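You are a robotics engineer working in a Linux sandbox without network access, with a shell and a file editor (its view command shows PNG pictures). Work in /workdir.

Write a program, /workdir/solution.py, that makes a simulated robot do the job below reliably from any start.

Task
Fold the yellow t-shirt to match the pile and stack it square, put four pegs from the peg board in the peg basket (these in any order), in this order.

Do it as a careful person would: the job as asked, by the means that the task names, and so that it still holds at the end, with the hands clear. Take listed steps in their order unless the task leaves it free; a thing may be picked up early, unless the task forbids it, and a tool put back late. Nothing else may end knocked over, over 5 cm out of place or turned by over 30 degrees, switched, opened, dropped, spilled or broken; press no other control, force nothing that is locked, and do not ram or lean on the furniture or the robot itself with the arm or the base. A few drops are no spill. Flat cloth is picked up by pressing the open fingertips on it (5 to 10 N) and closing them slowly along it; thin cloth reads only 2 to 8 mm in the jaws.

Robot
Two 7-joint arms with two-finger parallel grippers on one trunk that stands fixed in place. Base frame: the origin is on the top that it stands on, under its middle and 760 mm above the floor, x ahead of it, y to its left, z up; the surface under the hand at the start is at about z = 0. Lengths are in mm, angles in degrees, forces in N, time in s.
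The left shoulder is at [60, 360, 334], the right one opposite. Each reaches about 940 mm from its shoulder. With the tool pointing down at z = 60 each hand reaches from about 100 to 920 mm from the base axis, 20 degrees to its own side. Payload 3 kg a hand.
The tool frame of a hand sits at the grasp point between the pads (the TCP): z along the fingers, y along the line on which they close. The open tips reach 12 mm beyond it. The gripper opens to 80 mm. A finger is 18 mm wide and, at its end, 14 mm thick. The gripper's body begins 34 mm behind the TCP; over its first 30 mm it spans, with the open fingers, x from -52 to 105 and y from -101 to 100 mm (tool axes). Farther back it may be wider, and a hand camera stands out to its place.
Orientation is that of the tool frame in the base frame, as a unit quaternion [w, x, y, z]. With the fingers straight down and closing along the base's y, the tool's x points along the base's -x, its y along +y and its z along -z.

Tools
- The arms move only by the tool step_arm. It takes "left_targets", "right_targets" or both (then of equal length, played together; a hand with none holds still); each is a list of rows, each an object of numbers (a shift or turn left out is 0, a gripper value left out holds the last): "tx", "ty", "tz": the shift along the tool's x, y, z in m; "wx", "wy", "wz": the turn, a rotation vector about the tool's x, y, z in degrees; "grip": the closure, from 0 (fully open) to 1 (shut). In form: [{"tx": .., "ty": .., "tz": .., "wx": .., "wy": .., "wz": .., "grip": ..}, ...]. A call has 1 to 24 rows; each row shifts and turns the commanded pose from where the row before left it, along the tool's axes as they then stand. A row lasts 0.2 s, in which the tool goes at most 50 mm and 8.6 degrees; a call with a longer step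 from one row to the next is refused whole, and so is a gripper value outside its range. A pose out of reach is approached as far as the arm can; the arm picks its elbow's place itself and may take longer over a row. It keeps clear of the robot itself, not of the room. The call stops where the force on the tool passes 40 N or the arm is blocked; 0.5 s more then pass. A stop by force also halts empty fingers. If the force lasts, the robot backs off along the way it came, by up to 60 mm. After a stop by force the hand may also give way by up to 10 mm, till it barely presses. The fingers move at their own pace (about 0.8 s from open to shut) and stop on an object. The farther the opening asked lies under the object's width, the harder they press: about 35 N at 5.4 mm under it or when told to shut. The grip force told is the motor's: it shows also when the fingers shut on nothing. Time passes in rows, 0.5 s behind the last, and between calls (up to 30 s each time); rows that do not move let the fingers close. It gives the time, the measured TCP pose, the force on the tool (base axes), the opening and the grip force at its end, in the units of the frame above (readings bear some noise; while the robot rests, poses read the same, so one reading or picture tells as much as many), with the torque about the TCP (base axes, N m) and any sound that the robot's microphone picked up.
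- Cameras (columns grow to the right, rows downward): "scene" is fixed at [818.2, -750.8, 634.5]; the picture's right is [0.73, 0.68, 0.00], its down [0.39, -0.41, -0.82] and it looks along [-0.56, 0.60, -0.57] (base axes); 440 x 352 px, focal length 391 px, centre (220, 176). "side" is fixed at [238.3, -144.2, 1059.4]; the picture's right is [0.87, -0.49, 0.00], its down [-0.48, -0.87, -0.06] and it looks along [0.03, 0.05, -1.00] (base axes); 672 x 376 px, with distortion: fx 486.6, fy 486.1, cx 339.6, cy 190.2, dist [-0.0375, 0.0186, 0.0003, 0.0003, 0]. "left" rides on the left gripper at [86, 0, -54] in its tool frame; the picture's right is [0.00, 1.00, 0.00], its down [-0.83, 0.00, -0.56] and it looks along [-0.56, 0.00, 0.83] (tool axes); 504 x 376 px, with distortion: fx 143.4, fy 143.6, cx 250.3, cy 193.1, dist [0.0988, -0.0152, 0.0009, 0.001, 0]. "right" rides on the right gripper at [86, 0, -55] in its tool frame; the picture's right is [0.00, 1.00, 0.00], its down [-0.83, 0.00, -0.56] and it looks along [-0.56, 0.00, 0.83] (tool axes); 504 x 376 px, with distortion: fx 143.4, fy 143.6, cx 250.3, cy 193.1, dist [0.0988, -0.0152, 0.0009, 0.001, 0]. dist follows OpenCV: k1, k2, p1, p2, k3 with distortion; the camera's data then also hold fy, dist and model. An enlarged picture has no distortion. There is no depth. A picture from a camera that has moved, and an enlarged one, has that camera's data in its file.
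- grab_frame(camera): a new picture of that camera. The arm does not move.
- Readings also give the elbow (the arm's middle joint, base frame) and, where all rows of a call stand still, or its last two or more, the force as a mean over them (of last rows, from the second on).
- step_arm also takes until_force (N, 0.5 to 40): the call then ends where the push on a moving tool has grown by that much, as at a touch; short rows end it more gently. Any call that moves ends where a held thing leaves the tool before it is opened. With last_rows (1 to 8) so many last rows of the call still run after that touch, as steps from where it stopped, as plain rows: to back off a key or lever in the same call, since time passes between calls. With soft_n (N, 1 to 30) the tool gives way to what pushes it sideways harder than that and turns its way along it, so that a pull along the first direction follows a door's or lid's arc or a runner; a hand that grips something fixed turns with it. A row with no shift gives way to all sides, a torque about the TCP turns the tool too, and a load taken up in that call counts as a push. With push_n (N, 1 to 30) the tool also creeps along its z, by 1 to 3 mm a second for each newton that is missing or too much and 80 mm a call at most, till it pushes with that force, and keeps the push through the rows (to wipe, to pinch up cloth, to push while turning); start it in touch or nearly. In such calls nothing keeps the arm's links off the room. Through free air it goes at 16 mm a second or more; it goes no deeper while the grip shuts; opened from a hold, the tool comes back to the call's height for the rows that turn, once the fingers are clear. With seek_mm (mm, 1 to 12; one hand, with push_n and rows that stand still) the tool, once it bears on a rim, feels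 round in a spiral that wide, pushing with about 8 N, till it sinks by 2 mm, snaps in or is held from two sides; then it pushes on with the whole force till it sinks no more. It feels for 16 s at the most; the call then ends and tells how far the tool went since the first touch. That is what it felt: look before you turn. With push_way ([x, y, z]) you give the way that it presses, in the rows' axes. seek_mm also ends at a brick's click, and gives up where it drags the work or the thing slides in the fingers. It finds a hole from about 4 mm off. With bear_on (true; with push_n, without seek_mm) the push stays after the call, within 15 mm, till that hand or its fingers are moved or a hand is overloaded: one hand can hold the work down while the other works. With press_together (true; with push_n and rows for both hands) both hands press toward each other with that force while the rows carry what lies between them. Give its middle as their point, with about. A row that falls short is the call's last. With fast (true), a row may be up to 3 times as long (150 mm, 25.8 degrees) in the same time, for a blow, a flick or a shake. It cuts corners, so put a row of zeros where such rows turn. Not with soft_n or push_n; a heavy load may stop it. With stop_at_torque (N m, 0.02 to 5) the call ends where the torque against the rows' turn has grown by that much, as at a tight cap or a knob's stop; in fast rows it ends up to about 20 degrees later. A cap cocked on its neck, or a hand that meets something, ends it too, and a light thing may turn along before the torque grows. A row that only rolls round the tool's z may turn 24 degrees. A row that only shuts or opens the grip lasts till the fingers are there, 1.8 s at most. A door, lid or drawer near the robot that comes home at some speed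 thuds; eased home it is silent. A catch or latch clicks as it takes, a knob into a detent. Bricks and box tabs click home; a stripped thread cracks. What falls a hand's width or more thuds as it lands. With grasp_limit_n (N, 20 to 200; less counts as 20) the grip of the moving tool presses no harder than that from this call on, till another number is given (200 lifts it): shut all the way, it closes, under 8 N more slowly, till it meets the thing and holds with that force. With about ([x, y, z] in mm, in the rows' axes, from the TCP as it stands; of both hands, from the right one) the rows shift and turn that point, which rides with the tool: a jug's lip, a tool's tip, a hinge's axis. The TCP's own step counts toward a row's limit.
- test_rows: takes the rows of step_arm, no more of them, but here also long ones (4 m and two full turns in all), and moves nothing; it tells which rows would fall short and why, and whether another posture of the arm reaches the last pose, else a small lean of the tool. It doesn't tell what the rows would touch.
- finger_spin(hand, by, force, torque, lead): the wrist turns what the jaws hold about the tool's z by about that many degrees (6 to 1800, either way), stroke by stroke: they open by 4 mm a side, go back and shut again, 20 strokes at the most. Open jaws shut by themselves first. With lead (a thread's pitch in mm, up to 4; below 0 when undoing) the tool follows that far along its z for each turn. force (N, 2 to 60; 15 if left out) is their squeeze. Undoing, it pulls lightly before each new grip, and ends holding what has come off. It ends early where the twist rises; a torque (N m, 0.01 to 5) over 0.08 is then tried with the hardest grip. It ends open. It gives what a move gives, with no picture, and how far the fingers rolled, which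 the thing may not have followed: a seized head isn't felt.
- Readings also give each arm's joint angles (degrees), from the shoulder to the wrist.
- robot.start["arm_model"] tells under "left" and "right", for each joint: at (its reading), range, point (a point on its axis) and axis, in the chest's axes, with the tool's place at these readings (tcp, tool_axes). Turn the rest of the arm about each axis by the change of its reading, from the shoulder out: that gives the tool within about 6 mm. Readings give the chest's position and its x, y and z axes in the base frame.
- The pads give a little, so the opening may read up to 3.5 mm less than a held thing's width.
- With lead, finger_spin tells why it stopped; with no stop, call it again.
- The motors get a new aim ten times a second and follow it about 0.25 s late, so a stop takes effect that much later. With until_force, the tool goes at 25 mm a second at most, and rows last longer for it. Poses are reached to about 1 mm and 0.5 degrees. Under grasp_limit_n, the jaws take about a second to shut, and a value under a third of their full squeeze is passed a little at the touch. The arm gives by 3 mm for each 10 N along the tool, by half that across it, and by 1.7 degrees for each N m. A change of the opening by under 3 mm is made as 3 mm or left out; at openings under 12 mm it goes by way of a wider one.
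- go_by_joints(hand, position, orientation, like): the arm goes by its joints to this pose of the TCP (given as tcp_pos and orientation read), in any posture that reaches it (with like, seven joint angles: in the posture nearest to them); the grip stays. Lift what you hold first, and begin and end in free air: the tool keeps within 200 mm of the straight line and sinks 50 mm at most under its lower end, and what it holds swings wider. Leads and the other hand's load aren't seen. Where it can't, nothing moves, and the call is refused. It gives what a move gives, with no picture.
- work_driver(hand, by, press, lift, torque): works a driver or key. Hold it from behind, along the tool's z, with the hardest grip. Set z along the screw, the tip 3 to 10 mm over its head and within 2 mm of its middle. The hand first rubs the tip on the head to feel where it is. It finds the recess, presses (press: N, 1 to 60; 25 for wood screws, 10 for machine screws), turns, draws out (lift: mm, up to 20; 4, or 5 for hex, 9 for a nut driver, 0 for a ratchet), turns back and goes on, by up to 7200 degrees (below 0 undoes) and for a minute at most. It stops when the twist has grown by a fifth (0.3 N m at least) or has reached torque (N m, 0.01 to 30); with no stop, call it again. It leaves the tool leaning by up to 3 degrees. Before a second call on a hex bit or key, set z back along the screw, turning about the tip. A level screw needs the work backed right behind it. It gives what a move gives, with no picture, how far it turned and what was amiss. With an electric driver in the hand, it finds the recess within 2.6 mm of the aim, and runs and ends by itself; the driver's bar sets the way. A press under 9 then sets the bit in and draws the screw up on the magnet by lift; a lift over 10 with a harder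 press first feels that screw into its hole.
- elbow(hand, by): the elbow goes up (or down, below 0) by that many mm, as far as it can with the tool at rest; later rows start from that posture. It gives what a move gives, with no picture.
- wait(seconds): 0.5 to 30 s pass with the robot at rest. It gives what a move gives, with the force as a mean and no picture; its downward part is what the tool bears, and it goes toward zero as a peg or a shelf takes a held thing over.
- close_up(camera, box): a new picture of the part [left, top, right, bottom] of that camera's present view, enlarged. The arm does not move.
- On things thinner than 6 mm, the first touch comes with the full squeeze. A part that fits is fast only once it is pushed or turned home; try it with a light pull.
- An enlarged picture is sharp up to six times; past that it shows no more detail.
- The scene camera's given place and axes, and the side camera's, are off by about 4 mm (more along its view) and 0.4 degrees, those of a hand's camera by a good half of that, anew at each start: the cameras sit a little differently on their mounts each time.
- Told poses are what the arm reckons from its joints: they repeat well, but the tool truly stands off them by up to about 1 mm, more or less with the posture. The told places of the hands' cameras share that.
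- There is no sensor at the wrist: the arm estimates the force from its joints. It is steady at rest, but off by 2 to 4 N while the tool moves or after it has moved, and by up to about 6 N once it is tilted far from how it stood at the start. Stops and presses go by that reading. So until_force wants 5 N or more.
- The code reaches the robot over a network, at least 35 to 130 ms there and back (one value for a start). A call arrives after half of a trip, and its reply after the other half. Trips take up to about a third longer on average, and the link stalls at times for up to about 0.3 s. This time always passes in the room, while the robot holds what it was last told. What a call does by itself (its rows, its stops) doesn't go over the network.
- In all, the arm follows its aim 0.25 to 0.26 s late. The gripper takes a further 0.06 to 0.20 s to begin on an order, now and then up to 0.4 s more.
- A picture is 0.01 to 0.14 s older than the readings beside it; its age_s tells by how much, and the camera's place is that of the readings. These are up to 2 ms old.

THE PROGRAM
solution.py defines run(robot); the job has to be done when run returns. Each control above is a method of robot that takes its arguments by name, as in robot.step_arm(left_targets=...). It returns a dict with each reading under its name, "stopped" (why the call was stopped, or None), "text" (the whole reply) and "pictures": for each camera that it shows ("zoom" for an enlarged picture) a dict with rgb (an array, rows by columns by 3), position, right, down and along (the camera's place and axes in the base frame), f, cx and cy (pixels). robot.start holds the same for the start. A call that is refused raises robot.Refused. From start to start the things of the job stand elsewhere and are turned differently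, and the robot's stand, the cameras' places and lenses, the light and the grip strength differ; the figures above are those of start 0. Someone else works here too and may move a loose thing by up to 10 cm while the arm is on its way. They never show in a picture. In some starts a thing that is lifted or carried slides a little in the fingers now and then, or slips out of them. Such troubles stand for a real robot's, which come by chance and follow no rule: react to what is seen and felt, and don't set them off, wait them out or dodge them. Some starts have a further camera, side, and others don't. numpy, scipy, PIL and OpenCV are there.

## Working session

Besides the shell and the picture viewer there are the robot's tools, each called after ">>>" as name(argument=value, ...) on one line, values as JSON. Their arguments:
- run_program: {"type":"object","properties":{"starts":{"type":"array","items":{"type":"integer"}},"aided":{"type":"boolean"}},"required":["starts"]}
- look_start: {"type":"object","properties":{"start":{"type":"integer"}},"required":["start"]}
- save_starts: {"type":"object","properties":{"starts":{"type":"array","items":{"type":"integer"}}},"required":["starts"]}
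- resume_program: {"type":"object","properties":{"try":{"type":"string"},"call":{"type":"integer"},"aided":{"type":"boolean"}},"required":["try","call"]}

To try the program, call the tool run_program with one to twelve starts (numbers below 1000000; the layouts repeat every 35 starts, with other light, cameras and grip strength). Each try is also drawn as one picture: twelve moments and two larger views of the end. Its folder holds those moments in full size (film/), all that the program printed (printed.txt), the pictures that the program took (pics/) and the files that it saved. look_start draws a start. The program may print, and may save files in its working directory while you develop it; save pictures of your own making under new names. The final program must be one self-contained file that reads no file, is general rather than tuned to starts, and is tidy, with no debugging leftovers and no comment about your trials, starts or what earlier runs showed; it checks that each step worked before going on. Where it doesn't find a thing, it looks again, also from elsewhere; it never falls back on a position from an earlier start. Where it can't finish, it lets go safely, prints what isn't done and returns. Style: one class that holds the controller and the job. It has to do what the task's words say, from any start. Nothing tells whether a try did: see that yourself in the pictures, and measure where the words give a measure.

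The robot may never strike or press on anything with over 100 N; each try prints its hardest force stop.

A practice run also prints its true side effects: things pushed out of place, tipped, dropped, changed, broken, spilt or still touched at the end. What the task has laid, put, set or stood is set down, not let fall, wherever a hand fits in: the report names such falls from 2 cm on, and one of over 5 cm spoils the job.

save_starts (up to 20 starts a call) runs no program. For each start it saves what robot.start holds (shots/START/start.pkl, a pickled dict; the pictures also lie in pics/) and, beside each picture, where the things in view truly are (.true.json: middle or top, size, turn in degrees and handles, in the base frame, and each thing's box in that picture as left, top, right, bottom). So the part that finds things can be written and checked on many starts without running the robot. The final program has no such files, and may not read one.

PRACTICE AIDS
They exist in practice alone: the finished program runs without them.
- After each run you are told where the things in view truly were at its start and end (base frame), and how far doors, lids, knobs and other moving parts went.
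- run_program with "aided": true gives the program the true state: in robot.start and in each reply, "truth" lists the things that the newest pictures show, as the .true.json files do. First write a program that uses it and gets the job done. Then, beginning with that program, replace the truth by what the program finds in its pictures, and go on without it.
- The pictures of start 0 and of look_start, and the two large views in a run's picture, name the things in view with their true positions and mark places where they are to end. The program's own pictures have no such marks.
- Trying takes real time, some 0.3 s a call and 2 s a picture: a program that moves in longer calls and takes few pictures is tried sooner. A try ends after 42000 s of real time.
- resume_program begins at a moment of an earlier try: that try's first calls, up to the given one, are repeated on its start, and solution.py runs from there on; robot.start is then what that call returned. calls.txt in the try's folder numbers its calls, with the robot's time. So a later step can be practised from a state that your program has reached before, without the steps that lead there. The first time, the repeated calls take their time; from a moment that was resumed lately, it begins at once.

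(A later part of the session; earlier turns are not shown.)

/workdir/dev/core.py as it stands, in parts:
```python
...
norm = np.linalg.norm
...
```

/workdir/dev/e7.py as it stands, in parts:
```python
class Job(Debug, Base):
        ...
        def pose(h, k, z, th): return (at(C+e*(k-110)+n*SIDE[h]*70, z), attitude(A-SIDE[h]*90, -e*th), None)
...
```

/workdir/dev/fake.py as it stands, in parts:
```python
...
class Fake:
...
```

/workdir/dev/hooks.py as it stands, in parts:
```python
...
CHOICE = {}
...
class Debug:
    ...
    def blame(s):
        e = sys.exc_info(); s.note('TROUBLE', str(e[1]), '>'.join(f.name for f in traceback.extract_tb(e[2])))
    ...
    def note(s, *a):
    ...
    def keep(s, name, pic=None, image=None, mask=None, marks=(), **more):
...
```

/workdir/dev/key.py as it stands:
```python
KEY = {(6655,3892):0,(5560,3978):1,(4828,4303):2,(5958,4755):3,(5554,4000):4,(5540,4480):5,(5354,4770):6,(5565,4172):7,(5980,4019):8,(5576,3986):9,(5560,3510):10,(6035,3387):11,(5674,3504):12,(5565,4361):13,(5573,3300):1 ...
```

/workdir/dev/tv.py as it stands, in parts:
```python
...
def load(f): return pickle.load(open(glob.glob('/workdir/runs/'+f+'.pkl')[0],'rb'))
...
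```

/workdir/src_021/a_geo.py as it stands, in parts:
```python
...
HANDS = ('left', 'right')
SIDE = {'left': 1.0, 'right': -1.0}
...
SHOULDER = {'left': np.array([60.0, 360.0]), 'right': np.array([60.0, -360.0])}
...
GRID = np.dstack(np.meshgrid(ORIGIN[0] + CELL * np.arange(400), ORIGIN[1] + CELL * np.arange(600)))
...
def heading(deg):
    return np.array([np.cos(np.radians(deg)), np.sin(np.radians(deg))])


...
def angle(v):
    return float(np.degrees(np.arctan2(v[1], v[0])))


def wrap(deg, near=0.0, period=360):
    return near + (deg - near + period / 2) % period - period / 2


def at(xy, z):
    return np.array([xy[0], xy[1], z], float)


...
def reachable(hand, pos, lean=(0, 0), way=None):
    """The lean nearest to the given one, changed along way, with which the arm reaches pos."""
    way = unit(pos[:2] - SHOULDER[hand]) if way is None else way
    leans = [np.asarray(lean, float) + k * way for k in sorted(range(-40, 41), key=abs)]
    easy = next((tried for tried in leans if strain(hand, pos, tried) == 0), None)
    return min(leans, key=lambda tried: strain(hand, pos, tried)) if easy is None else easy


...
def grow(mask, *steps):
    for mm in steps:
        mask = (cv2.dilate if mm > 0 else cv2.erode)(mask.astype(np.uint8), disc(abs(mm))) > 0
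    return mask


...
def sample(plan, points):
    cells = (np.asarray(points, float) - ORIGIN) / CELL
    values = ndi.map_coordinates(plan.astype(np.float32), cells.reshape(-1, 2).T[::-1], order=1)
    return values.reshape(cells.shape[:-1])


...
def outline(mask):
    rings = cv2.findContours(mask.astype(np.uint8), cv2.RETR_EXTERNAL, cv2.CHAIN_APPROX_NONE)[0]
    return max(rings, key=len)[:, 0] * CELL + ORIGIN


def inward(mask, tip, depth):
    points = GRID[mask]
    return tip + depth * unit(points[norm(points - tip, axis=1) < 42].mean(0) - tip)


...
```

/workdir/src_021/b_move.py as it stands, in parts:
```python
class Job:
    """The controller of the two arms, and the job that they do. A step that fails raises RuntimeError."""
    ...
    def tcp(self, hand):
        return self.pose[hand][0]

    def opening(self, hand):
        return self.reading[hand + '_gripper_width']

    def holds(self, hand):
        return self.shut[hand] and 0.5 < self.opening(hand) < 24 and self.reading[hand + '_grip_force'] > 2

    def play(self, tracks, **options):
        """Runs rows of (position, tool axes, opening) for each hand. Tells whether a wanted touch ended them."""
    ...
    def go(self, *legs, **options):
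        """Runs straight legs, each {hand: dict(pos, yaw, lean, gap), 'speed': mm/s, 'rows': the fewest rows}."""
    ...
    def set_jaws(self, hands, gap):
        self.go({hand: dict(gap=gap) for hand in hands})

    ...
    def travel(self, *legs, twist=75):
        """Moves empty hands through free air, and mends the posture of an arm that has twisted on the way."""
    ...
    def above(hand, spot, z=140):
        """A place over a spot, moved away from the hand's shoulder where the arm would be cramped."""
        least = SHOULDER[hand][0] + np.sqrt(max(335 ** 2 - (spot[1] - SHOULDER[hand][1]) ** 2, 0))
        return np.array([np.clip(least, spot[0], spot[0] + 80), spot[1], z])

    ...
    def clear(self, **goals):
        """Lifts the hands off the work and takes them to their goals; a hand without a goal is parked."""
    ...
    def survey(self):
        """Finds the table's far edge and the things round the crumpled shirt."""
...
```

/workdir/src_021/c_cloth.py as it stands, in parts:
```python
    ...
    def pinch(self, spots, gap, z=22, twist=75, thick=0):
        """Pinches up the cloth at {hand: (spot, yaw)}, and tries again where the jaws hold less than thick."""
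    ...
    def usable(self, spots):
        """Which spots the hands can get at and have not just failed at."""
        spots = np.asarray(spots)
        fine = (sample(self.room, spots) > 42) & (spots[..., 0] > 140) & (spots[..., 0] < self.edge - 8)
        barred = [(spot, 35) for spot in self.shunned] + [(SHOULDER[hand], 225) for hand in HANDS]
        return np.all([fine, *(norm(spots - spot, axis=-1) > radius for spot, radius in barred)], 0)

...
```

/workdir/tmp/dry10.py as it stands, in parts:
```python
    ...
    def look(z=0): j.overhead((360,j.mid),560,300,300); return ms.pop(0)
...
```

```bash
cd /workdir; cat > dev/v22.py <<'E'
def variant(st): return dict(st=st or 0)
def test(j,hand,spot,kind,tag):
    yaw=wrap(angle(spot-SHOULDER[hand]),-SIDE[hand]*90); gap=30
    lean=reachable(hand,at(spot,22),-20*heading(yaw),heading(yaw))
    P=lambda z,**m: {hand:dict(pos=at(spot,z),yaw=yaw,lean=lean,**m)}
    if j.tcp(hand)[2]>130 or abs(j.reading[hand+'_joint angles'][2])>75:
        j.travel({hand:dict(pos=j.above(hand,spot),yaw=yaw,lean=lean,gap=gap)})
        j.go(dict(P(48),speed=250),dict(P(22),speed=80))
    else: j.go(dict(P(48,gap=gap),speed=250),dict(P(22),speed=80))
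    row=lambda g,up=0: (j.pose[hand][0]+(0,0,up),j.pose[hand][1],g)
    why=None; F=[]
    try:
        if kind=='A': j.play({hand:[row(g) for g in 4*[gap]+[0]]},push_n=7)
        if kind=='B':
            j.play({hand:[row(g) for g in 4*[gap]+[13]]},push_n=7); F.append(j.reading[hand+'_ft_force'][2])
            j.play({hand:[row(None,3),row(0,3)]})
        if kind=='C':
            j.play({hand:[row(g) for g in 4*[gap]]},push_n=7); F.append(j.reading[hand+'_ft_force'][2])
            j.play({hand:[row(None,1.5),row(0,1.5)]})
        if kind=='D':
            j.play({hand:[row(g) for g in 4*[gap]+[0]]},push_n=7,grasp_limit_n=20)
    except RuntimeError as e: why=str(e)[:110]
    F.append(j.reading[hand+'_ft_force'][2]); z=j.tcp(hand)[2]; w=j.opening(hand)
    j.go(dict(P(48),speed=130),**(dict(grasp_limit_n=200) if kind=='D' else {}))
    j.note('TEST',tag,kind,spot,'pitch %.0f z %.1f w %.1f -> %.1f'%(norm(lean),z,w,j.opening(hand)),'held',bool(j.holds(hand)),F,why)
    j.set_jaws([hand],gap)
def main(j):
    j.survey(); cloth=j.look(); st=CHOICE['st']
    for hand,spot in ('left',(180,195)),('right',(171,-154)):
        spot=np.array(spot,float)
        if sample(grow(cloth,30),spot)<.5 and sample(j.room,spot)>45:
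            j.clear()
            for k in range(3):
                try: test(j,hand,spot+(4*k,0),'A','bare')
                except RuntimeError: j.blame()
    hand='right' if sample(j.room,np.array([190.,-190]))>70 and st%2 else 'left'; s=SIDE[hand]; n=0
    for rnd in range(4):
        if time.time()-j.t0>2100: break
        try:
            if rnd%2==0:
                ring=np.array([inward(cloth,p,17) for p in outline(cloth)[::3]]); ring=ring[j.usable(ring)]
                spot=ring[norm(ring-(200,s*(100 if rnd else 200)),axis=1).argmin()]
                j.clear(); j.pinch({hand:(spot,-s*60)},36)
                j.go({hand:dict(pos=at(spot+(20,0),90)),'speed':200},{hand:dict(pos=at((160+25*rnd,s*(200+10*rnd)),35),yaw=-s*60),'speed':250}); j.set_jaws([hand],30)
            cloth=j.look(); j.keep('test')
            pts=GRID[grow(cloth,-6)]; r=norm(pts-SHOULDER[hand],axis=1); pts=pts[(r>205)&(r<310)&(pts[:,0]>140)&(sample(j.room,pts)>55)]
            if not len(pts): continue
            S=[pts[norm(pts-SHOULDER[hand],axis=1).argmin()]]
            for _ in range(5): S.append(pts[np.min([norm(pts-q,axis=1) for q in S],0).argmax()])
            j.clear()
            for spot in S:
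                if time.time()-j.t0>2400: break
                test(j,hand,spot,'ABCD'[(n+st)%4],'cloth'); n+=1
        except RuntimeError: j.blame(); j.set_jaws(HANDS,30)
    j.clear()
E
python3 build.py dev dev/v22.py; cat tmp/dry10.py | head -50; cat dev/fake.py | head -80
```

```text
1504 lines
import sys,os,pickle,glob,json,numpy as np,cv2
sys.path[:0]=['/workdir','/workdir/dev']; os.chdir('/workdir/tmp/dry')
from fake import Fake; import solution as S; from solution import *
S.DRY=True
def poly(P):
    m=np.zeros(GRID.shape[:2],np.uint8); cv2.fillPoly(m,[np.round((np.array(P)-ORIGIN)/CELL).astype(np.int32)],1); return m>0
half=[(0,155),(260,155),(237,181),(310,236),(390,130),(420,55)]
for run,pile in (('008_start9',((320,387),-17)),('008_start1',((347,385),-9)),('008_start26',((395,399),-24)),('008_start4',((369,343),31)),('009_start19',((378,377),17))):
    st=int(run[9:]); d=pickle.load(open(f'/workdir/runs/{run}/01_survey.pkl','rb'))
    r=Fake(st,lambda s,c:(d['pic'],d['truth'])); j=Job(r); j.keep=lambda *a,**k:None; j.survey(); print('==',st,j.edge,j.lane)
    m=j.look(); r.taut=440; j.shake(m,None,False); j.look(); r.taut=1e9; print('spread',r.r['time_s'])
    j.turn(np.array([340,j.mid+140]),np.array([350,j.mid-140])); j.look(); print('turn',r.r['time_s'],j.ends)
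    j.lay_by_hem(j.ends[1],j.ends[0]); j.look(); print('lay',r.r['time_s'],j.ends)
    j.lay_by_hem(*j.ends); j.look(); print('lay2',r.r['time_s'],j.ends)
    e=j.ends
    way=angle(e[0]-e[1])-90; o=np.mean(e,0)-12*heading(way); m=poly([o+(v,u)@axes(way) for v,u in half]+[o+(v,-u)@axes(way) for v,u in half[::-1]])
    U=(GRID-o)@heading(way+90); V=(GRID-o)@heading(way); ms=[m&(U<93),m&(abs(U)<93),m&(abs(U)<93)&(V>180)]
    def look(z=0): j.overhead((360,j.mid),560,300,300); return ms.pop(0)
    j.look=look
    for h in HANDS: m=j.fold_side(h,m,o,way)
    print('flips',r.r['time_s']); j.fold_hem_up(m,way); j.overhead(pile[0],480,230,230); j.lay_on_pile(np.array(pile[0],float),pile[1],j.lift_packet(j.look(),way)); j.portrait=lambda *a:None; j.smooth_down(np.array(pile[0],float),pile[1]); j.stack_faults(np.array(pile[0],float),pile[1]); print("stack",r.r['time_s']); j.take_back(np.array(pile[0],float),pile[1]); print('back',r.r['time_s'])
"""dry run: kinematic fake robot, checks row limits, reach and rough clearance"""
import sys, os, pickle, numpy as np, traceback
sys.path.insert(0,'/workdir/dev'); import kin
from scipy.spatial.transform import Rotation as Rot
class Refused(Exception): pass
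def balls(h,q):
    p,R,pts,ax=kin.fk(h,q); B=[]
    def seg(a,b,r,tag,n=6):
        for t in np.linspace(0,1,n): B.append((*(a+(b-a)*t),r,tag))
    seg(pts[0]-[0,0,300],pts[0],75,0); seg(pts[0]-ax[1]*60,pts[0]+ax[1]*60,62,0,3)
    seg(pts[0],pts[3],62,1); seg(pts[3],pts[4],55,2); seg(pts[4],p-R[:,2]*210,48,3,3); seg(p-R[:,2]*270,p-R[:,2]*120,47,3,4)
    seg(p+R@[-10,-68,-70],p+R@[-10,68,-70],38,4); seg(p+R@[50,0,-70],p+R@[78,0,-62],27,4,2)
    return np.array(B)
def where():
    return '>'.join(f.name for f in traceback.extract_stack() if f.name not in ('<module>','go','play','step_arm','where','check','run','travel'))
class Fake:
    Refused=Refused
    def __init__(s, start, pics=None):
        s.start=pickle.load(open(f'/workdir/shots/{start}/start.pkl','rb')); s.r=dict(s.start); s.pics=pics; s.q={h:np.array(s.r[h+'_joint angles']) for h in ('left','right')}; s.said=set()
    def check(s):
        A,B=balls('left',s.q['left']),balls('right',s.q['right']); out=[]
        D=np.linalg.norm(A[:,None,:3]-B[None,:,:3],axis=2)-A[:,None,3]-B[None,:,3]; i,j=np.unravel_index(D.argmin(),D.shape)
        out.append((D.min(),'arms L%d R%d'%(A[i,4],B[j,4])))
        for n,X in (('L',A),('R',B)):
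            out.append(((np.hypot(X[:,0],X[:,1])-X[:,3]-25).min(),n+' pole'))
            a,b=X[X[:,4]<=1],X[X[:,4]>=3]; out.append(((np.linalg.norm(a[:,None,:3]-b[None,:,:3],axis=2)-a[:,None,3]-b[None,:,3]).min(),n+' self'))
        return min(out)
    def step_arm(s, **k):
        r=dict(s.r); S={}; worst=(1e9,); bad=None
        for h in ('left','right'):
            if k.get(h+'_targets'):
                w,x,y,z=r[h+'_orientation']; S[h]=[np.array(r[h+'_tcp_pos']),Rot.from_quat([x,y,z,w]).as_matrix()]; n=len(k[h+'_targets']); assert n<=24
        for i in range(n):
            for h in S:
                row=k[h+'_targets'][i]; p,R=S[h]
                t=np.array([row.get(a,0) for a in ('tx','ty','tz')])*1000; w=np.array([row.get(a,0) for a in ('wx','wy','wz')]); m=3 if k.get('fast') else 1
                assert np.linalg.norm(t)<=50*m and np.linalg.norm(w)<=8.6*m,(t,w)
                assert not (k.get('fast') and 'push_n' in k)
                p=p+R@t; R=R@Rot.from_rotvec(w,degrees=True).as_matrix(); q=s.q[h].copy(); q[0]+=q[2]*.3*np.cos(np.radians(q[1])); q[2]*=.7; s.q[h],e=kin.ik(h,p,R,q,margin=1); S[h]=[p,R]
                if e>3 and (not bad or e>bad[0]): bad=(e.round(),h,p.round(),s.q[h].round())
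                if 'grip' in row: r[h+'_gripper_width']=max(4,80*(1-row['grip'])); r[h+'_grip_force']=33*(row['grip']>.9)
            c=s.check()
            if c[0]<worst[0]: worst=(*c,[S[h][0].round() for h in S])
            if 'until_force' in k and len(S)==2 and np.linalg.norm(S['left'][0]-S['right'][0])>getattr(s,'taut',1e9): r['stopped']='the force on the tool changed as was asked'; break
        else: r['stopped']=None
        if bad: print('REACH',where(),*bad)
        if worst[0]<25: print('CLOSE',where(),round(worst[0]),*worst[1:])
        for h,(p,R) in S.items():
            if 'push_n' in k: p=np.r_[p[:2],15]
            x,y,z,w=Rot.from_matrix(R).as_quat(); r[h+'_tcp_pos']=p; r[h+'_orientation']=[w,x,y,z]; r[h+'_joint angles']=s.q[h].round()
        r['time_s']+=n*0.2+0.65+2.5*('push_n' in k); r['text']=''; s.r=r; return r
    def go_by_joints(s,hand,position,orientation,like):
        w,x,y,z=orientation; s.q[hand],e=kin.ik(hand,np.array(position),Rot.from_quat([x,y,z,w]).as_matrix(),like); print('JOINTS',where(),hand,np.round(position),s.q[hand].round(),round(e))
        s.r=dict(s.r,**{hand+'_tcp_pos':position,hand+'_orientation':orientation,hand+'_joint angles':s.q[hand]}); return s.r
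    def wait(s,seconds): s.r=dict(s.r,time_s=s.r['time_s']+seconds); return s.r
    def close_up(s,camera,box):
        p,t=s.pics(s,camera); return dict(pictures={'zoom':p,camera:p},truth=t)
    def grab_frame(s,camera): return s.close_up(camera,None)
```

```bash
cd /workdir; cat > tmp/dry11.py <<'E'
import sys,os,pickle,glob,json,numpy as np,cv2
sys.path[:0]=['/workdir','/workdir/dev']; os.chdir('/workdir/tmp/dry')
from fake import Fake; import solution as S; from solution import *
S.DRY=True
for run in ('008_start9','008_start26'):
    st=int(run[9:]); d=pickle.load(open(f'/workdir/runs/{run}/01_survey.pkl','rb'))
    r=Fake(st,lambda s,c:(d['pic'],d['truth'])); j=Job(r); j.keep=lambda *a,**k:None; S.CHOICE['st']=st
    S.main(j); print(r.r['time_s'])
E
rm -f tmp/dry/log.txt; python3 tmp/dry11.py | sort | uniq -c | sort -rn | head -20; grep -E 'TEST|TROUBLE' tmp/dry/log.txt | head -30; ls shots | wc -l
```

```text
      1 83.65
      1 57.650000000000006
    TEST bare A [180.0, 195.0] pitch 27 z 15.0 w 4.0 -> 4.0 held True [0.0] None
    TEST bare A [184.0, 195.0] pitch 26 z 15.0 w 4.0 -> 4.0 held True [0.0] None
    TEST bare A [188.0, 195.0] pitch 25 z 15.0 w 4.0 -> 4.0 held True [0.0] None
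    TEST bare A [180.0, 195.0] pitch 27 z 15.0 w 4.0 -> 4.0 held True [0.0] None
    TEST bare A [184.0, 195.0] pitch 26 z 15.0 w 4.0 -> 4.0 held True [0.0] None
    TEST bare A [188.0, 195.0] pitch 25 z 15.0 w 4.0 -> 4.0 held True [0.0] None
    TEST bare A [171.0, -154.0] pitch 20 z 15.0 w 4.0 -> 4.0 held True [0.0] None
    TEST bare A [175.0, -154.0] pitch 20 z 15.0 w 4.0 -> 4.0 held True [0.0] None
    TEST bare A [179.0, -154.0] pitch 20 z 15.0 w 4.0 -> 4.0 held True [0.0] None
40
```

>>> run_program(starts=[0,1,2,3,4,5,6,7,8,9,10,11], aided=true)

```text
start 0: the program ran to its end; ended at 162 s after 101 calls; force stops 3, the hardest at 67 N; side effects: none; picture: runs/022_start0/film.png
truly, at the start (base frame, mm): yellow t-shirt middle [336.0, 53.0, 30.0], its own corners (two of the hem, then the upper outer ends) [[265.0, 45.0, 2.0], [320.0, 51.0, 1.0], [372.0, -49.0, 1.0], [276.0, 128.0, 1.0]], the middle of its top edge [423.0, 26.0, 4.0], 20% lying open; peg middle [274.0, -243.0, 18.0], turned 88.0 degrees; peg basket top [488.0, -311.0, 5.0], turned 89.0 degrees; peg middle [320.0, -246.0, 18.0], turned 83.0 degrees; peg middle [366.0, -249.0, 18.0], turned 90.0 degrees; peg middle [228.0, -240.0, 18.0], turned 81.0 degrees; peg basket middle [488.0, -311.0, 25.0], turned 89.0 degrees; peg board middle [297.0, -245.0, 5.0], turned 86.0 degrees
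truly, at the end (base frame, mm): yellow t-shirt middle [337.0, 175.0, 17.0], its own corners (two of the hem, then the upper outer ends) [[230.0, 166.0, 2.0], [283.0, 119.0, 1.0], [390.0, 49.0, 1.0], [310.0, 272.0, 6.0]], the middle of its top edge [448.0, 141.0, 7.0], 31% lying open; peg middle [274.0, -243.0, 18.0], turned 88.0 degrees; peg basket top [488.0, -311.0, 5.0], turned 89.0 degrees; peg middle [320.0, -246.0, 18.0], turned 83.0 degrees; peg middle [366.0, -249.0, 18.0], turned 90.0 degrees; peg middle [228.0, -240.0, 18.0], turned 81.0 degrees; folded blue t-shirt middle [348.0, 385.0, 41.0], turned 81.0 degrees; folded white t-shirt middle [347.0, 397.0, 20.0], turned 80.0 degrees; linen board middle [347.0, 387.0, 5.0], turned 81.0 degrees; peg basket middle [488.0, -311.0, 25.0], turned 89.0 degrees; peg board middle [297.0, -245.0, 5.0], turned 86.0 degrees

start 1: the program ran to its end; ended at 165 s after 101 calls; force stops 1, the hardest at 40 N; side effects: none; picture: runs/022_start1/film.png
truly, at the start (base frame, mm): yellow t-shirt middle [368.0, -72.0, 30.0], its own corners (two of the hem, then the upper outer ends) [[439.0, -65.0, 2.0], [384.0, -71.0, 1.0], [332.0, 29.0, 1.0], [428.0, -148.0, 1.0]], the middle of its top edge [281.0, -46.0, 4.0], 20% lying open; peg middle [328.0, -394.0, 18.0], turned 97.0 degrees; peg basket top [540.0, -424.0, 5.0], turned 80.0 degrees; peg middle [374.0, -390.0, 18.0], turned 92.0 degrees; peg middle [419.0, -386.0, 18.0], turned 99.0 degrees; peg middle [282.0, -398.0, 18.0], turned 90.0 degrees; peg board middle [351.0, -392.0, 5.0], turned 95.0 degrees; peg basket middle [540.0, -424.0, 25.0], turned 80.0 degrees
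truly, at the end (base frame, mm): yellow t-shirt middle [228.0, -49.0, 19.0], its own corners (two of the hem, then the upper outer ends) [[322.0, -63.0, 2.0], [273.0, -42.0, 2.0], [254.0, 80.0, 2.0], [171.0, -188.0, 1.0]], the middle of its top edge [187.0, 38.0, 2.0], 27% lying open; peg middle [328.0, -394.0, 18.0], turned 97.0 degrees; peg basket top [540.0, -424.0, 5.0], turned 80.0 degrees; peg middle [374.0, -390.0, 18.0], turned 92.0 degrees; peg middle [419.0, -386.0, 18.0], turned 99.0 degrees; peg middle [282.0, -398.0, 18.0], turned 90.0 degrees; folded blue t-shirt middle [394.0, 300.0, 41.0], turned 105.0 degrees; folded white t-shirt middle [390.0, 300.0, 20.0], turned 104.0 degrees; peg board middle [351.0, -392.0, 5.0], turned 95.0 degrees; linen board middle [393.0, 303.0, 5.0], turned 104.0 degrees; peg basket middle [540.0, -424.0, 25.0], turned 80.0 degrees; wooden tea box lid middle [250.0, 614.0, 71.0], turned to -0.0 degrees (shut 0.0, open 105.0); wooden tea box middle [250.0, 615.0, 34.0], turned 0.0 degrees
truly, parts that move: wooden tea box lid turns from 0 (shut) to 105 (open) degrees: -0 at the start, -0 to -0 on the way, -0 at the end

start 2: the program ran to its end; ended at 153 s after 95 calls; force stops 6, the hardest at 90 N; side effects: none; picture: runs/022_start2/film.png
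truly, at the start (base frame, mm): yellow t-shirt middle [386.0, -47.0, 30.0], its own corners (two of the hem, then the upper outer ends) [[315.0, -55.0, 2.0], [370.0, -49.0, 1.0], [422.0, -149.0, 1.0], [326.0, 28.0, 1.0]], the middle of its top edge [473.0, -74.0, 4.0], 20% lying open; peg middle [248.0, -344.0, 16.0], turned -82.0 degrees; peg basket top [553.0, -372.0, 5.0], turned 89.0 degrees; peg middle [314.0, -383.0, 18.0], turned 56.0 degrees; peg middle [322.0, -506.0, 8.0], turned 147.0 degrees; peg middle [351.0, -410.0, 18.0], turned 51.0 degrees; peg board middle [332.0, -396.0, 5.0], turned 54.0 degrees; peg basket middle [553.0, -372.0, 25.0], turned 89.0 degrees
truly, at the end (base frame, mm): yellow t-shirt middle [307.0, 120.0, 18.0], its own corners (two of the hem, then the upper outer ends) [[227.0, 56.0, 2.0], [295.0, 60.0, 2.0], [399.0, 26.0, 1.0], [232.0, 246.0, 1.0]], the middle of its top edge [412.0, 123.0, 3.0], 28% lying open; peg middle [248.0, -344.0, 16.0], turned -82.0 degrees; peg basket top [553.0, -372.0, 5.0], turned 89.0 degrees; peg middle [314.0, -383.0, 18.0], turned 56.0 degrees; peg middle [322.0, -506.0, 8.0], turned 147.0 degrees; peg middle [351.0, -410.0, 18.0], turned 51.0 degrees; folded blue t-shirt middle [391.0, 309.0, 41.0], turned 88.0 degrees; folded white t-shirt middle [390.0, 315.0, 20.0], turned 87.0 degrees; peg board middle [332.0, -396.0, 5.0], turned 54.0 degrees; linen board middle [391.0, 310.0, 5.0], turned 88.0 degrees; peg basket middle [553.0, -372.0, 25.0], turned 89.0 degrees; wooden tea box lid middle [250.0, 614.0, 71.0], turned to -0.0 degrees (shut 0.0, open 105.0); wooden tea box middle [250.0, 615.0, 34.0], turned 0.0 degrees
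truly, parts that move: wooden tea box lid turns from 0 (shut) to 105 (open) degrees: -0 at the start, -0 to -0 on the way, -0 at the end

start 3: the program ran to its end; ended at 167 s after 100 calls; force stops 3, the hardest at 44 N; side effects: none; picture: runs/022_start3/film.png
truly, at the start (base frame, mm): yellow t-shirt middle [368.0, -72.0, 30.0], its own corners (two of the hem, then the upper outer ends) [[439.0, -65.0, 2.0], [384.0, -71.0, 1.0], [332.0, 29.0, 1.0], [428.0, -148.0, 1.0]], the middle of its top edge [281.0, -46.0, 4.0], 20% lying open; peg middle [359.0, -342.0, 18.0], turned 99.0 degrees; peg basket top [537.0, -384.0, 5.0], turned 81.0 degrees; peg middle [314.0, -352.0, 18.0], turned 104.0 degrees; peg middle [404.0, -333.0, 18.0], turned 106.0 degrees; peg middle [272.0, -408.0, 18.0], turned -99.0 degrees; peg basket middle [537.0, -384.0, 25.0], turned 81.0 degrees; peg board middle [337.0, -347.0, 5.0], turned 102.0 degrees
truly, at the end (base frame, mm): yellow t-shirt middle [190.0, -44.0, 18.0], its own corners (two of the hem, then the upper outer ends) [[293.0, -57.0, 2.0], [244.0, -37.0, 2.0], [212.0, 85.0, 2.0], [158.0, -175.0, 1.0]], the middle of its top edge [148.0, 42.0, 3.0], 27% lying open; peg middle [359.0, -342.0, 18.0], turned 99.0 degrees; peg basket top [537.0, -384.0, 5.0], turned 81.0 degrees; peg middle [314.0, -352.0, 18.0], turned 104.0 degrees; peg middle [404.0, -333.0, 18.0], turned 106.0 degrees; peg middle [272.0, -408.0, 18.0], turned -99.0 degrees; folded blue t-shirt middle [413.0, 332.0, 41.0], turned 79.0 degrees; folded white t-shirt middle [413.0, 343.0, 20.0], turned 78.0 degrees; linen board middle [413.0, 335.0, 5.0], turned 78.0 degrees; peg board middle [337.0, -347.0, 5.0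], turned 102.0 degrees; peg basket middle [537.0, -384.0, 25.0], turned 81.0 degrees; wooden tea box lid middle [250.0, 614.0, 71.0], turned to -0.0 degrees (shut 0.0, open 105.0); wooden tea box middle [250.0, 615.0, 34.0], turned 0.0 degrees
truly, parts that move: wooden tea box lid turns from 0 (shut) to 105 (open) degrees: -0 at the start, -0 to -0 on the way, -0 at the end

start 4: the program ran to its end; ended at 164 s after 100 calls; force stops 2, the hardest at 40 N; side effects: child tee is still touched; picture: runs/022_start4/film.png
truly, at the start (base frame, mm): yellow t-shirt middle [326.0, 6.0, 30.0], its own corners (two of the hem, then the upper outer ends) [[342.0, 43.0, 1.0], [345.0, -9.0, 1.0], [346.0, -107.0, 1.0], [267.0, 46.0, 1.0]], the middle of its top edge [340.0, -13.0, 46.0], 20% lying open; peg middle [271.0, -302.0, 18.0], turned 84.0 degrees; peg basket top [490.0, -370.0, 5.0], turned 84.0 degrees; peg middle [317.0, -309.0, 18.0], turned 79.0 degrees; peg middle [204.0, -263.0, 17.0], turned 175.0 degrees; peg middle [362.0, -316.0, 18.0], turned 86.0 degrees; peg basket middle [490.0, -370.0, 25.0], turned 84.0 degrees; peg board middle [294.0, -306.0, 5.0], turned 82.0 degrees; folded blue t-shirt middle [370.0, 366.0, 41.0], turned 104.0 degrees; folded white t-shirt middle [366.0, 364.0, 20.0], turned 103.0 degrees
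truly, at the end (base frame, mm): yellow t-shirt middle [150.0, 36.0, 19.0], its own corners (two of the hem, then the upper outer ends) [[202.0, 157.0, 2.0], [186.0, 18.0, 1.0], [201.0, -89.0, 1.0], [97.0, 48.0, 1.0]], the middle of its top edge [163.0, 3.0, 36.0], 27% lying open; peg middle [271.0, -302.0, 18.0], turned 84.0 degrees; peg basket top [490.0, -370.0, 5.0], turned 84.0 degrees; peg middle [317.0, -309.0, 18.0], turned 79.0 degrees; peg middle [204.0, -263.0, 17.0], turned 175.0 degrees; peg middle [362.0, -316.0, 18.0], turned 86.0 degrees; folded blue t-shirt middle [370.0, 366.0, 41.0], turned 104.0 degrees; folded white t-shirt middle [366.0, 364.0, 20.0], turned 103.0 degrees; linen board middle [369.0, 368.0, 5.0], turned 103.0 degrees; peg basket middle [490.0, -370.0, 25.0], turned 84.0 degrees; peg board middle [294.0, -306.0, 5.0], turned 82.0 degrees; wooden tea box lid middle [200.0, 664.0, 71.0], turned to -0.0 degrees (shut 0.0, open 105.0)
truly, parts that move: wooden tea box lid turns from 0 (shut) to 105 (open) degrees: -0 at the start, -0 to -0 on the way, -0 at the end

start 5: the program ran to its end; ended at 165 s after 98 calls; force stops 2, the hardest at 40 N; side effects: none; picture: runs/022_start5/film.png
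truly, at the start (base frame, mm): yellow t-shirt middle [376.0, -44.0, 30.0], its own corners (two of the hem, then the upper outer ends) [[392.0, -7.0, 1.0], [395.0, -59.0, 1.0], [396.0, -157.0, 1.0], [317.0, -4.0, 1.0]], the middle of its top edge [390.0, -63.0, 46.0], 20% lying open; peg middle [355.0, -380.0, 18.0], turned 90.0 degrees; peg basket top [534.0, -352.0, 5.0], turned 89.0 degrees; peg middle [242.0, -381.0, 18.0], turned -171.0 degrees; peg middle [403.0, -332.0, 18.0], turned -107.0 degrees; peg middle [309.0, -382.0, 18.0], turned 95.0 degrees; peg basket middle [534.0, -352.0, 25.0], turned 89.0 degrees; peg board middle [332.0, -381.0, 5.0], turned 93.0 degrees
truly, at the end (base frame, mm): yellow t-shirt middle [228.0, -96.0, 16.0], its own corners (two of the hem, then the upper outer ends) [[262.0, -34.0, 1.0], [278.0, -91.0, 1.0], [237.0, -225.0, 9.0], [184.0, -76.0, 1.0]], the middle of its top edge [212.0, -176.0, 17.0], 28% lying open; peg middle [355.0, -380.0, 18.0], turned 90.0 degrees; peg basket top [534.0, -352.0, 5.0], turned 89.0 degrees; peg middle [242.0, -381.0, 18.0], turned -171.0 degrees; peg middle [403.0, -332.0, 18.0], turned -107.0 degrees; peg middle [309.0, -382.0, 18.0], turned 95.0 degrees; folded blue t-shirt middle [431.0, 279.0, 41.0], turned 117.0 degrees; peg board middle [332.0, -381.0, 5.0], turned 93.0 degrees; folded white t-shirt middle [427.0, 286.0, 20.0], turned 115.0 degrees; peg basket middle [534.0, -352.0, 25.0], turned 89.0 degrees; linen board middle [429.0, 281.0, 5.0], turned 116.0 degrees; wooden tea box lid middle [250.0, 614.0, 71.0], turned to -0.0 degrees (shut 0.0, open 105.0); wooden tea box middle [250.0, 615.0, 34.0], turned 0.0 degrees
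truly, parts that move: wooden tea box lid turns from 0 (shut) to 105 (open) degrees: -0 at the start, -0 to -0 on the way, -0 at the end

start 6: the program ran to its end; ended at 181 s after 108 calls; force stops 1, the hardest at 40 N; side effects: none; picture: runs/022_start6/film.png
truly, at the start (base frame, mm): yellow t-shirt middle [378.0, -75.0, 30.0], its own corners (two of the hem, then the upper outer ends) [[362.0, -113.0, 1.0], [359.0, -61.0, 1.0], [358.0, 37.0, 1.0], [437.0, -116.0, 1.0]], the middle of its top edge [364.0, -57.0, 46.0], 20% lying open; peg middle [380.0, -388.0, 18.0], turned 88.0 degrees; peg basket top [535.0, -385.0, 5.0], turned 92.0 degrees; peg middle [335.0, -389.0, 18.0], turned 93.0 degrees; peg middle [426.0, -387.0, 18.0], turned 95.0 degrees; peg middle [264.0, -371.0, 18.0], turned -44.0 degrees; peg basket middle [535.0, -385.0, 25.0], turned 92.0 degrees; peg board middle [357.0, -389.0, 5.0], turned 91.0 degrees; folded blue t-shirt middle [432.0, 319.0, 41.0], turned 108.0 degrees; folded white t-shirt middle [428.0, 321.0, 20.0], turned 107.0 degrees; linen board middle [431.0, 322.0, 5.0], turned 108.0 degrees
truly, at the end (base frame, mm): yellow t-shirt middle [279.0, 96.0, 16.0], its own corners (two of the hem, then the upper outer ends) [[326.0, 9.0, 1.0], [260.0, 29.0, 1.0], [167.0, 243.0, 6.0], [371.0, 103.0, 1.0]], the middle of its top edge [253.0, 203.0, 7.0], 32% lying open; peg middle [380.0, -388.0, 18.0], turned 88.0 degrees; peg basket top [535.0, -385.0, 5.0], turned 92.0 degrees; peg middle [335.0, -389.0, 18.0], turned 93.0 degrees; peg middle [426.0, -387.0, 18.0], turned 95.0 degrees; peg middle [264.0, -371.0, 18.0], turned -44.0 degrees; folded blue t-shirt middle [432.0, 319.0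, 41.0], turned 108.0 degrees; folded white t-shirt middle [428.0, 321.0, 20.0], turned 107.0 degrees; peg board middle [357.0, -389.0, 5.0], turned 91.0 degrees; linen board middle [431.0, 322.0, 5.0], turned 108.0 degrees; peg basket middle [535.0, -385.0, 25.0], turned 92.0 degrees; wooden tea box lid middle [250.0, 614.0, 71.0], turned to -0.0 degrees (shut 0.0, open 105.0); wooden tea box middle [250.0, 615.0, 34.0], turned 0.0 degrees
truly, parts that move: wooden tea box lid turns from 0 (shut) to 105 (open) degrees: -0 at the start, -0 to -0 on the way, -0 at the end

start 7: the program ran to its end; ended at 172 s after 102 calls; force stops 0; side effects: none; picture: runs/022_start7/film.png
truly, at the start (base frame, mm): yellow t-shirt middle [376.0, -44.0, 30.0], its own corners (two of the hem, then the upper outer ends) [[392.0, -7.0, 1.0], [395.0, -59.0, 1.0], [396.0, -157.0, 1.0], [317.0, -4.0, 1.0]], the middle of its top edge [390.0, -63.0, 46.0], 20% lying open; peg middle [357.0, -351.0, 18.0], turned 85.0 degrees; peg basket top [516.0, -412.0, 5.0], turned 90.0 degrees; peg middle [403.0, -352.0, 18.0], turned 92.0 degrees; peg middle [262.0, -387.0, 18.0], turned -90.0 degrees; peg middle [311.0, -349.0, 18.0], turned 90.0 degrees; peg basket middle [516.0, -412.0, 25.0], turned 90.0 degrees; peg board middle [334.0, -350.0, 5.0], turned 88.0 degrees
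truly, at the end (base frame, mm): yellow t-shirt middle [259.0, -111.0, 16.0], its own corners (two of the hem, then the upper outer ends) [[294.0, -52.0, 2.0], [311.0, -109.0, 1.0], [230.0, -243.0, 2.0], [214.0, -83.0, 1.0]], the middle of its top edge [239.0, -194.0, 15.0], 29% lying open; peg middle [357.0, -351.0, 18.0], turned 85.0 degrees; peg basket top [516.0, -412.0, 5.0], turned 90.0 degrees; peg middle [403.0, -352.0, 18.0], turned 92.0 degrees; peg middle [262.0, -387.0, 18.0], turned -90.0 degrees; peg middle [311.0, -349.0, 18.0], turned 90.0 degrees; folded blue t-shirt middle [437.0, 296.0, 41.0], turned 63.0 degrees; folded white t-shirt middle [440.0, 296.0, 20.0], turned 62.0 degrees; peg board middle [334.0, -350.0, 5.0], turned 88.0 degrees; peg basket middle [516.0, -412.0, 25.0], turned 90.0 degrees; linen board middle [438.0, 298.0, 5.0], turned 63.0 degrees; wooden tea box lid middle [250.0, 614.0, 71.0], turned to -0.0 degrees (shut 0.0, open 105.0); wooden tea box middle [250.0, 615.0, 34.0], turned 0.0 degrees
truly, parts that move: wooden tea box lid turns from 0 (shut) to 105 (open) degrees: -0 at the start, -0 to -0 on the way, -0 at the end

start 8: the program ran to its end; ended at 177 s after 101 calls; force stops 1, the hardest at 65 N; side effects: none; picture: runs/022_start8/film.png
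truly, at the start (base frame, mm): yellow t-shirt middle [386.0, -47.0, 30.0], its own corners (two of the hem, then the upper outer ends) [[315.0, -55.0, 2.0], [370.0, -49.0, 1.0], [422.0, -149.0, 1.0], [326.0, 28.0, 1.0]], the middle of its top edge [473.0, -74.0, 4.0], 20% lying open; peg middle [316.0, -388.0, 18.0], turned 90.0 degrees; peg basket top [540.0, -375.0, 5.0], turned 100.0 degrees; peg middle [270.0, -386.0, 18.0], turned 83.0 degrees; peg middle [407.0, -391.0, 18.0], turned 92.0 degrees; peg middle [361.0, -389.0, 18.0], turned 85.0 degrees; peg board middle [338.0, -388.0, 5.0], turned 88.0 degrees; peg basket middle [540.0, -375.0, 25.0], turned 100.0 degrees
truly, at the end (base frame, mm): yellow t-shirt middle [250.0, 80.0, 18.0], its own corners (two of the hem, then the upper outer ends) [[187.0, 1.0, 2.0], [255.0, 25.0, 2.0], [361.0, 0.0, 1.0], [191.0, 251.0, 5.0]], the middle of its top edge [352.0, 94.0, 3.0], 33% lying open; peg middle [316.0, -388.0, 18.0], turned 90.0 degrees; peg basket top [540.0, -375.0, 5.0], turned 100.0 degrees; peg middle [270.0, -386.0, 18.0], turned 83.0 degrees; peg middle [407.0, -391.0, 18.0], turned 92.0 degrees; peg middle [361.0, -389.0, 18.0], turned 85.0 degrees; folded blue t-shirt middle [382.0, 321.0, 41.0], turned 84.0 degrees; folded white t-shirt middle [381.0, 331.0, 20.0], turned 83.0 degrees; peg board middle [338.0, -388.0, 5.0], turned 88.0 degrees; linen board middle [382.0, 324.0, 5.0], turned 84.0 degrees; peg basket middle [540.0, -375.0, 25.0], turned 100.0 degrees; wooden tea box lid middle [250.0, 614.0, 71.0], turned to -0.0 degrees (shut 0.0, open 105.0); wooden tea box middle [250.0, 615.0, 34.0], turned 0.0 degrees
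truly, parts that move: wooden tea box lid turns from 0 (shut) to 105 (open) degrees: -0 at the start, -0 to -0 on the way, -0 at the end

start 9: the program ran to its end; ended at 146 s after 87 calls; force stops 2, the hardest at 55 N; side effects: none; picture: runs/022_start9/film.png
truly, at the start (base frame, mm): yellow t-shirt middle [328.0, 24.0, 30.0], its own corners (two of the hem, then the upper outer ends) [[312.0, -13.0, 1.0], [309.0, 39.0, 1.0], [308.0, 137.0, 1.0], [387.0, -16.0, 1.0]], the middle of its top edge [314.0, 43.0, 46.0], 20% lying open; peg middle [356.0, -240.0, 18.0], turned 102.0 degrees; peg basket top [491.0, -280.0, 5.0], turned 97.0 degrees; peg middle [311.0, -247.0, 18.0], turned 95.0 degrees; peg middle [254.0, -325.0, 18.0], turned -172.0 degrees; peg middle [265.0, -253.0, 18.0], turned 100.0 degrees; peg basket middle [491.0, -280.0, 25.0], turned 97.0 degrees; peg board middle [288.0, -250.0, 5.0], turned 98.0 degrees
truly, at the end (base frame, mm): yellow t-shirt middle [219.0, 70.0, 17.0], its own corners (two of the hem, then the upper outer ends) [[265.0, 5.0, 1.0], [215.0, 32.0, 1.0], [133.0, 235.0, 4.0], [343.0, 111.0, 1.0]], the middle of its top edge [139.0, 126.0, 29.0], 34% lying open; peg middle [356.0, -240.0, 18.0], turned 102.0 degrees; peg basket top [491.0, -280.0, 5.0], turned 97.0 degrees; peg middle [311.0, -247.0, 18.0], turned 95.0 degrees; peg middle [254.0, -325.0, 18.0], turned -172.0 degrees; peg middle [265.0, -253.0, 18.0], turned 100.0 degrees; folded blue t-shirt middle [320.0, 387.0, 41.0], turned 73.0 degrees; folded white t-shirt middle [321.0, 393.0, 20.0], turned 72.0 degrees; linen board middle [321.0, 390.0, 5.0], turned 72.0 degrees; peg basket middle [491.0, -280.0, 25.0],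 turned 97.0 degrees; peg board middle [288.0, -250.0, 5.0], turned 98.0 degrees

start 10: the program ran to its end; ended at 152 s after 89 calls; force stops 1, the hardest at 67 N; side effects: none; picture: runs/022_start10/film.png
truly, at the start (base frame, mm): yellow t-shirt middle [376.0, 56.0, 30.0], its own corners (two of the hem, then the upper outer ends) [[392.0, 93.0, 1.0], [395.0, 41.0, 1.0], [396.0, -57.0, 1.0], [317.0, 96.0, 1.0]], the middle of its top edge [390.0, 37.0, 46.0], 20% lying open; peg middle [323.0, -299.0, 18.0], turned 87.0 degrees; peg basket top [542.0, -275.0, 5.0], turned 79.0 degrees; peg middle [409.0, -267.0, 18.0], turned 85.0 degrees; peg middle [279.0, -383.0, 8.0], turned -3.0 degrees; peg middle [368.0, -303.0, 18.0], turned 82.0 degrees; peg board middle [345.0, -301.0, 5.0], turned 85.0 degrees; peg basket middle [542.0, -275.0, 25.0], turned 79.0 degrees
truly, at the end (base frame, mm): yellow t-shirt middle [280.0, 131.0, 15.0], its own corners (two of the hem, then the upper outer ends) [[273.0, 218.0, 1.0], [335.0, 140.0, 2.0], [356.0, -1.0, 1.0], [160.0, 181.0, 1.0]], the middle of its top edge [317.0, 85.0, 20.0], 33% lying open; peg middle [323.0, -299.0, 18.0], turned 87.0 degrees; peg basket top [542.0, -275.0, 5.0], turned 79.0 degrees; peg middle [409.0, -267.0, 18.0], turned 85.0 degrees; peg middle [279.0, -383.0, 8.0], turned -3.0 degrees; peg middle [368.0, -303.0, 18.0], turned 82.0 degrees; folded blue t-shirt middle [429.0, 373.0, 41.0], turned 81.0 degrees; folded white t-shirt middle [428.0, 385.0, 20.0], turned 80.0 degrees; linen board middle [428.0, 375.0, 5.0], turned 81.0 degrees; peg board middle [345.0, -301.0, 5.0], turned 85.0 degrees; peg basket middle [542.0, -275.0, 25.0], turned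 79.0 degrees; wooden tea box lid middle [250.0, 714.0, 71.0], turned to -0.0 degrees (shut 0.0, open 105.0)
truly, parts that move: wooden tea box lid turns from 0 (shut) to 105 (open) degrees: -0 at the start, -0 to -0 on the way, -0 at the end

start 11: the program ran to its end; ended at 171 s after 100 calls; force stops 3, the hardest at 87 N; side effects: none; picture: runs/022_start11/film.png
truly, at the start (base frame, mm): yellow t-shirt middle [376.0, -44.0, 30.0], its own corners (two of the hem, then the upper outer ends) [[392.0, -7.0, 1.0], [395.0, -59.0, 1.0], [396.0, -157.0, 1.0], [317.0, -4.0, 1.0]], the middle of its top edge [390.0, -63.0, 46.0], 20% lying open; peg middle [275.0, -443.0, 18.0], turned -83.0 degrees; peg basket top [547.0, -405.0, 5.0], turned 87.0 degrees; peg middle [325.0, -408.0, 18.0], turned 103.0 degrees; peg middle [415.0, -390.0, 18.0], turned 105.0 degrees; peg middle [370.0, -399.0, 18.0], turned 98.0 degrees; peg board middle [348.0, -403.0, 5.0], turned 101.0 degrees; peg basket middle [547.0, -405.0, 25.0], turned 87.0 degrees
truly, at the end (base frame, mm): yellow t-shirt middle [259.0, -111.0, 19.0], its own corners (two of the hem, then the upper outer ends) [[302.0, -46.0, 1.0], [308.0, -105.0, 1.0], [214.0, -241.0, 17.0], [186.0, -78.0, 2.0]], the middle of its top edge [218.0, -185.0, 28.0], 26% lying open; peg middle [275.0, -443.0, 18.0], turned -83.0 degrees; peg basket top [547.0, -405.0, 5.0], turned 87.0 degrees; peg middle [325.0, -408.0, 18.0], turned 103.0 degrees; peg middle [415.0, -390.0, 18.0], turned 105.0 degrees; peg middle [370.0, -399.0, 18.0], turned 98.0 degrees; folded blue t-shirt middle [384.0, 278.0, 41.0], turned 119.0 degrees; peg board middle [348.0, -403.0, 5.0], turned 101.0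 degrees; folded white t-shirt middle [381.0, 286.0, 20.0], turned 118.0 degrees; linen board middle [382.0, 280.0, 5.0], turned 118.0 degrees; peg basket middle [547.0, -405.0, 25.0], turned 87.0 degrees; wooden tea box lid middle [250.0, 614.0, 71.0], turned to -0.0 degrees (shut 0.0, open 105.0); wooden tea box middle [250.0, 615.0, 34.0], turned 0.0 degrees
truly, parts that move: wooden tea box lid turns from 0 (shut) to 105 (open) degrees: -0 at the start, -0 to -0 on the way, -0 at the end
```

```bash
cd /workdir; cat > tmp/t51.py <<'E'
import glob,re,sys,collections
S=collections.defaultdict(list)
for r in sorted(glob.glob('runs/%s_start*'%sys.argv[1])):
    for l in open(r+'/log.txt'):
        m=re.match(r' *TEST (\w+) (\w+) (\[.*?\]) pitch (\d+) z (\S+) w (\S+) -> (\S+) held (\w+) (\[.*?\]) (.*)',l)
        if m:
            f=re.search(r'row (\d+).*at (\d+) N',m[10]); S[m[1],m[2]].append((m[8]=='True',int(f[2]) if f else 0,float(m[5]),float(m[7])))
            if m[10]!='None': print(r[5:],*m.groups()[:9],f.groups() if f else m[10])
for k,v in sorted(S.items()):
    print(k,len(v),'held',sum(a for a,*_ in v),'spikes',sorted(b for _,b,*_ in v if b),'mean w %.1f'%(sum(x[3] for x in v)/len(v)))
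E
python3 tmp/t51.py 022; grep -h TROUBLE runs/022_*/log.txt | cut -c1-200 | sort | uniq -c
```

```text
022_start0 bare A [180.0, 195.0] 27 15.4 0.0 0.0 False [-0.7] ('5', '67')
022_start0 bare A [175.0, -154.0] 20 15.0 24.1 24.1 False [0.2] ('5', '40')
022_start0 bare A [179.0, -154.0] 20 14.9 5.9 5.9 False [0.3] ('5', '52')
022_start1 bare A [188.0, 195.0] 25 15.0 27.0 30.0 False [-0.8] ('5', '40')
022_start10 bare A [180.0, 195.0] 27 15.1 0.0 0.0 False [2.2] ('5', '67')
022_start10 cloth B [338.0, 226.0] 20 23.3 7.5 12.8 False [7.7, 0.4] stopped in row 1 (left hand): the held thing left the tool; the commanded pose is now the measured one
022_start11 cloth B [330.0, -208.0] 20 14.2 30.5 30.5 False [0.9] ('5', '40')
022_start2 bare A [184.0, 195.0] 26 15.0 12.9 29.6 False [0.1] ('5', '40')
022_start2 bare A [188.0, 195.0] 25 15.3 29.5 29.5 False [-1.0] ('5', '90')
022_start2 bare A [175.0, -154.0] 20 14.8 0.0 0.0 False [0.4] ('5', '40')
022_start2 bare A [179.0, -154.0] 20 14.9 14.6 29.6 False [0.7] ('5', '45')
022_start2 cloth B [144.0, 152.0] 21 15.4 28.6 29.1 False [0.0] ('5', '40')
022_start2 cloth D [180.0, 148.0] 20 15.0 29.6 29.6 False [-0.7] ('5', '40')
022_start3 bare A [175.0, -154.0] 20 14.7 2.8 30.0 False [1.3] ('5', '40')
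022_start3 bare A [179.0, -154.0] 20 15.1 14.2 30.2 False [0.3] ('5', '40')
022_start3 cloth B [268.0, -206.0] 20 15.4 30.0 30.0 False [0.7] ('5', '44')
022_start4 bare A [180.0, 195.0] 27 15.3 20.4 24.5 False [-0.7] ('5', '40')
022_start4 bare A [188.0, 195.0] 25 15.0 21.7 23.1 False [-0.2] ('5', '40')
022_start5 bare A [184.0, 195.0] 26 14.9 11.5 30.0 False [0.9] ('5', '40')
022_start5 bare A [188.0, 195.0] 25 15.1 0.0 29.8 False [1.0] ('5', '40')
022_start6 bare A [180.0, 195.0] 27 15.0 14.0 30.5 False [2.1] ('5', '40')
022_start8 bare A [175.0, -154.0] 20 14.8 0.0 0.0 False [-1.6] ('5', '65')
022_start9 bare A [188.0, 195.0] 25 15.4 0.0 30.3 False [1.5] ('5', '40')
022_start9 cloth D [142.0, 172.0] 26 17.8 3.6 3.6 True [1.8] ('5', '55')
('bare', 'A') 68 held 0 spikes [40, 40, 40, 40, 40, 40, 40, 40, 40, 40, 40, 40, 45, 52, 65, 67, 67, 90] mean w 5.5
('cloth', 'A') 32 held 27 spikes [] mean w 2.9
('cloth', 'B') 33 held 25 spikes [40, 40, 44] mean w 5.8
('cloth', 'C') 36 held 28 spikes [] mean w 2.5
('cloth', 'D') 34 held 28 spikes [40, 55] mean w 3.6
      1     TROUBLE stopped in row 1 (left hand): the force on the tool passed its limit at 40 N (the readings are from after the stop); the commanded pose is now the measured one main>test>go>play
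      1     TROUBLE stopped in row 1 (right hand): the held thing left the tool; the commanded pose is now the measured one main>test>go>play
      2     TROUBLE stopped in row 2 (left hand): the held thing left the tool; the commanded pose is now the measured one main>test>go>play
```

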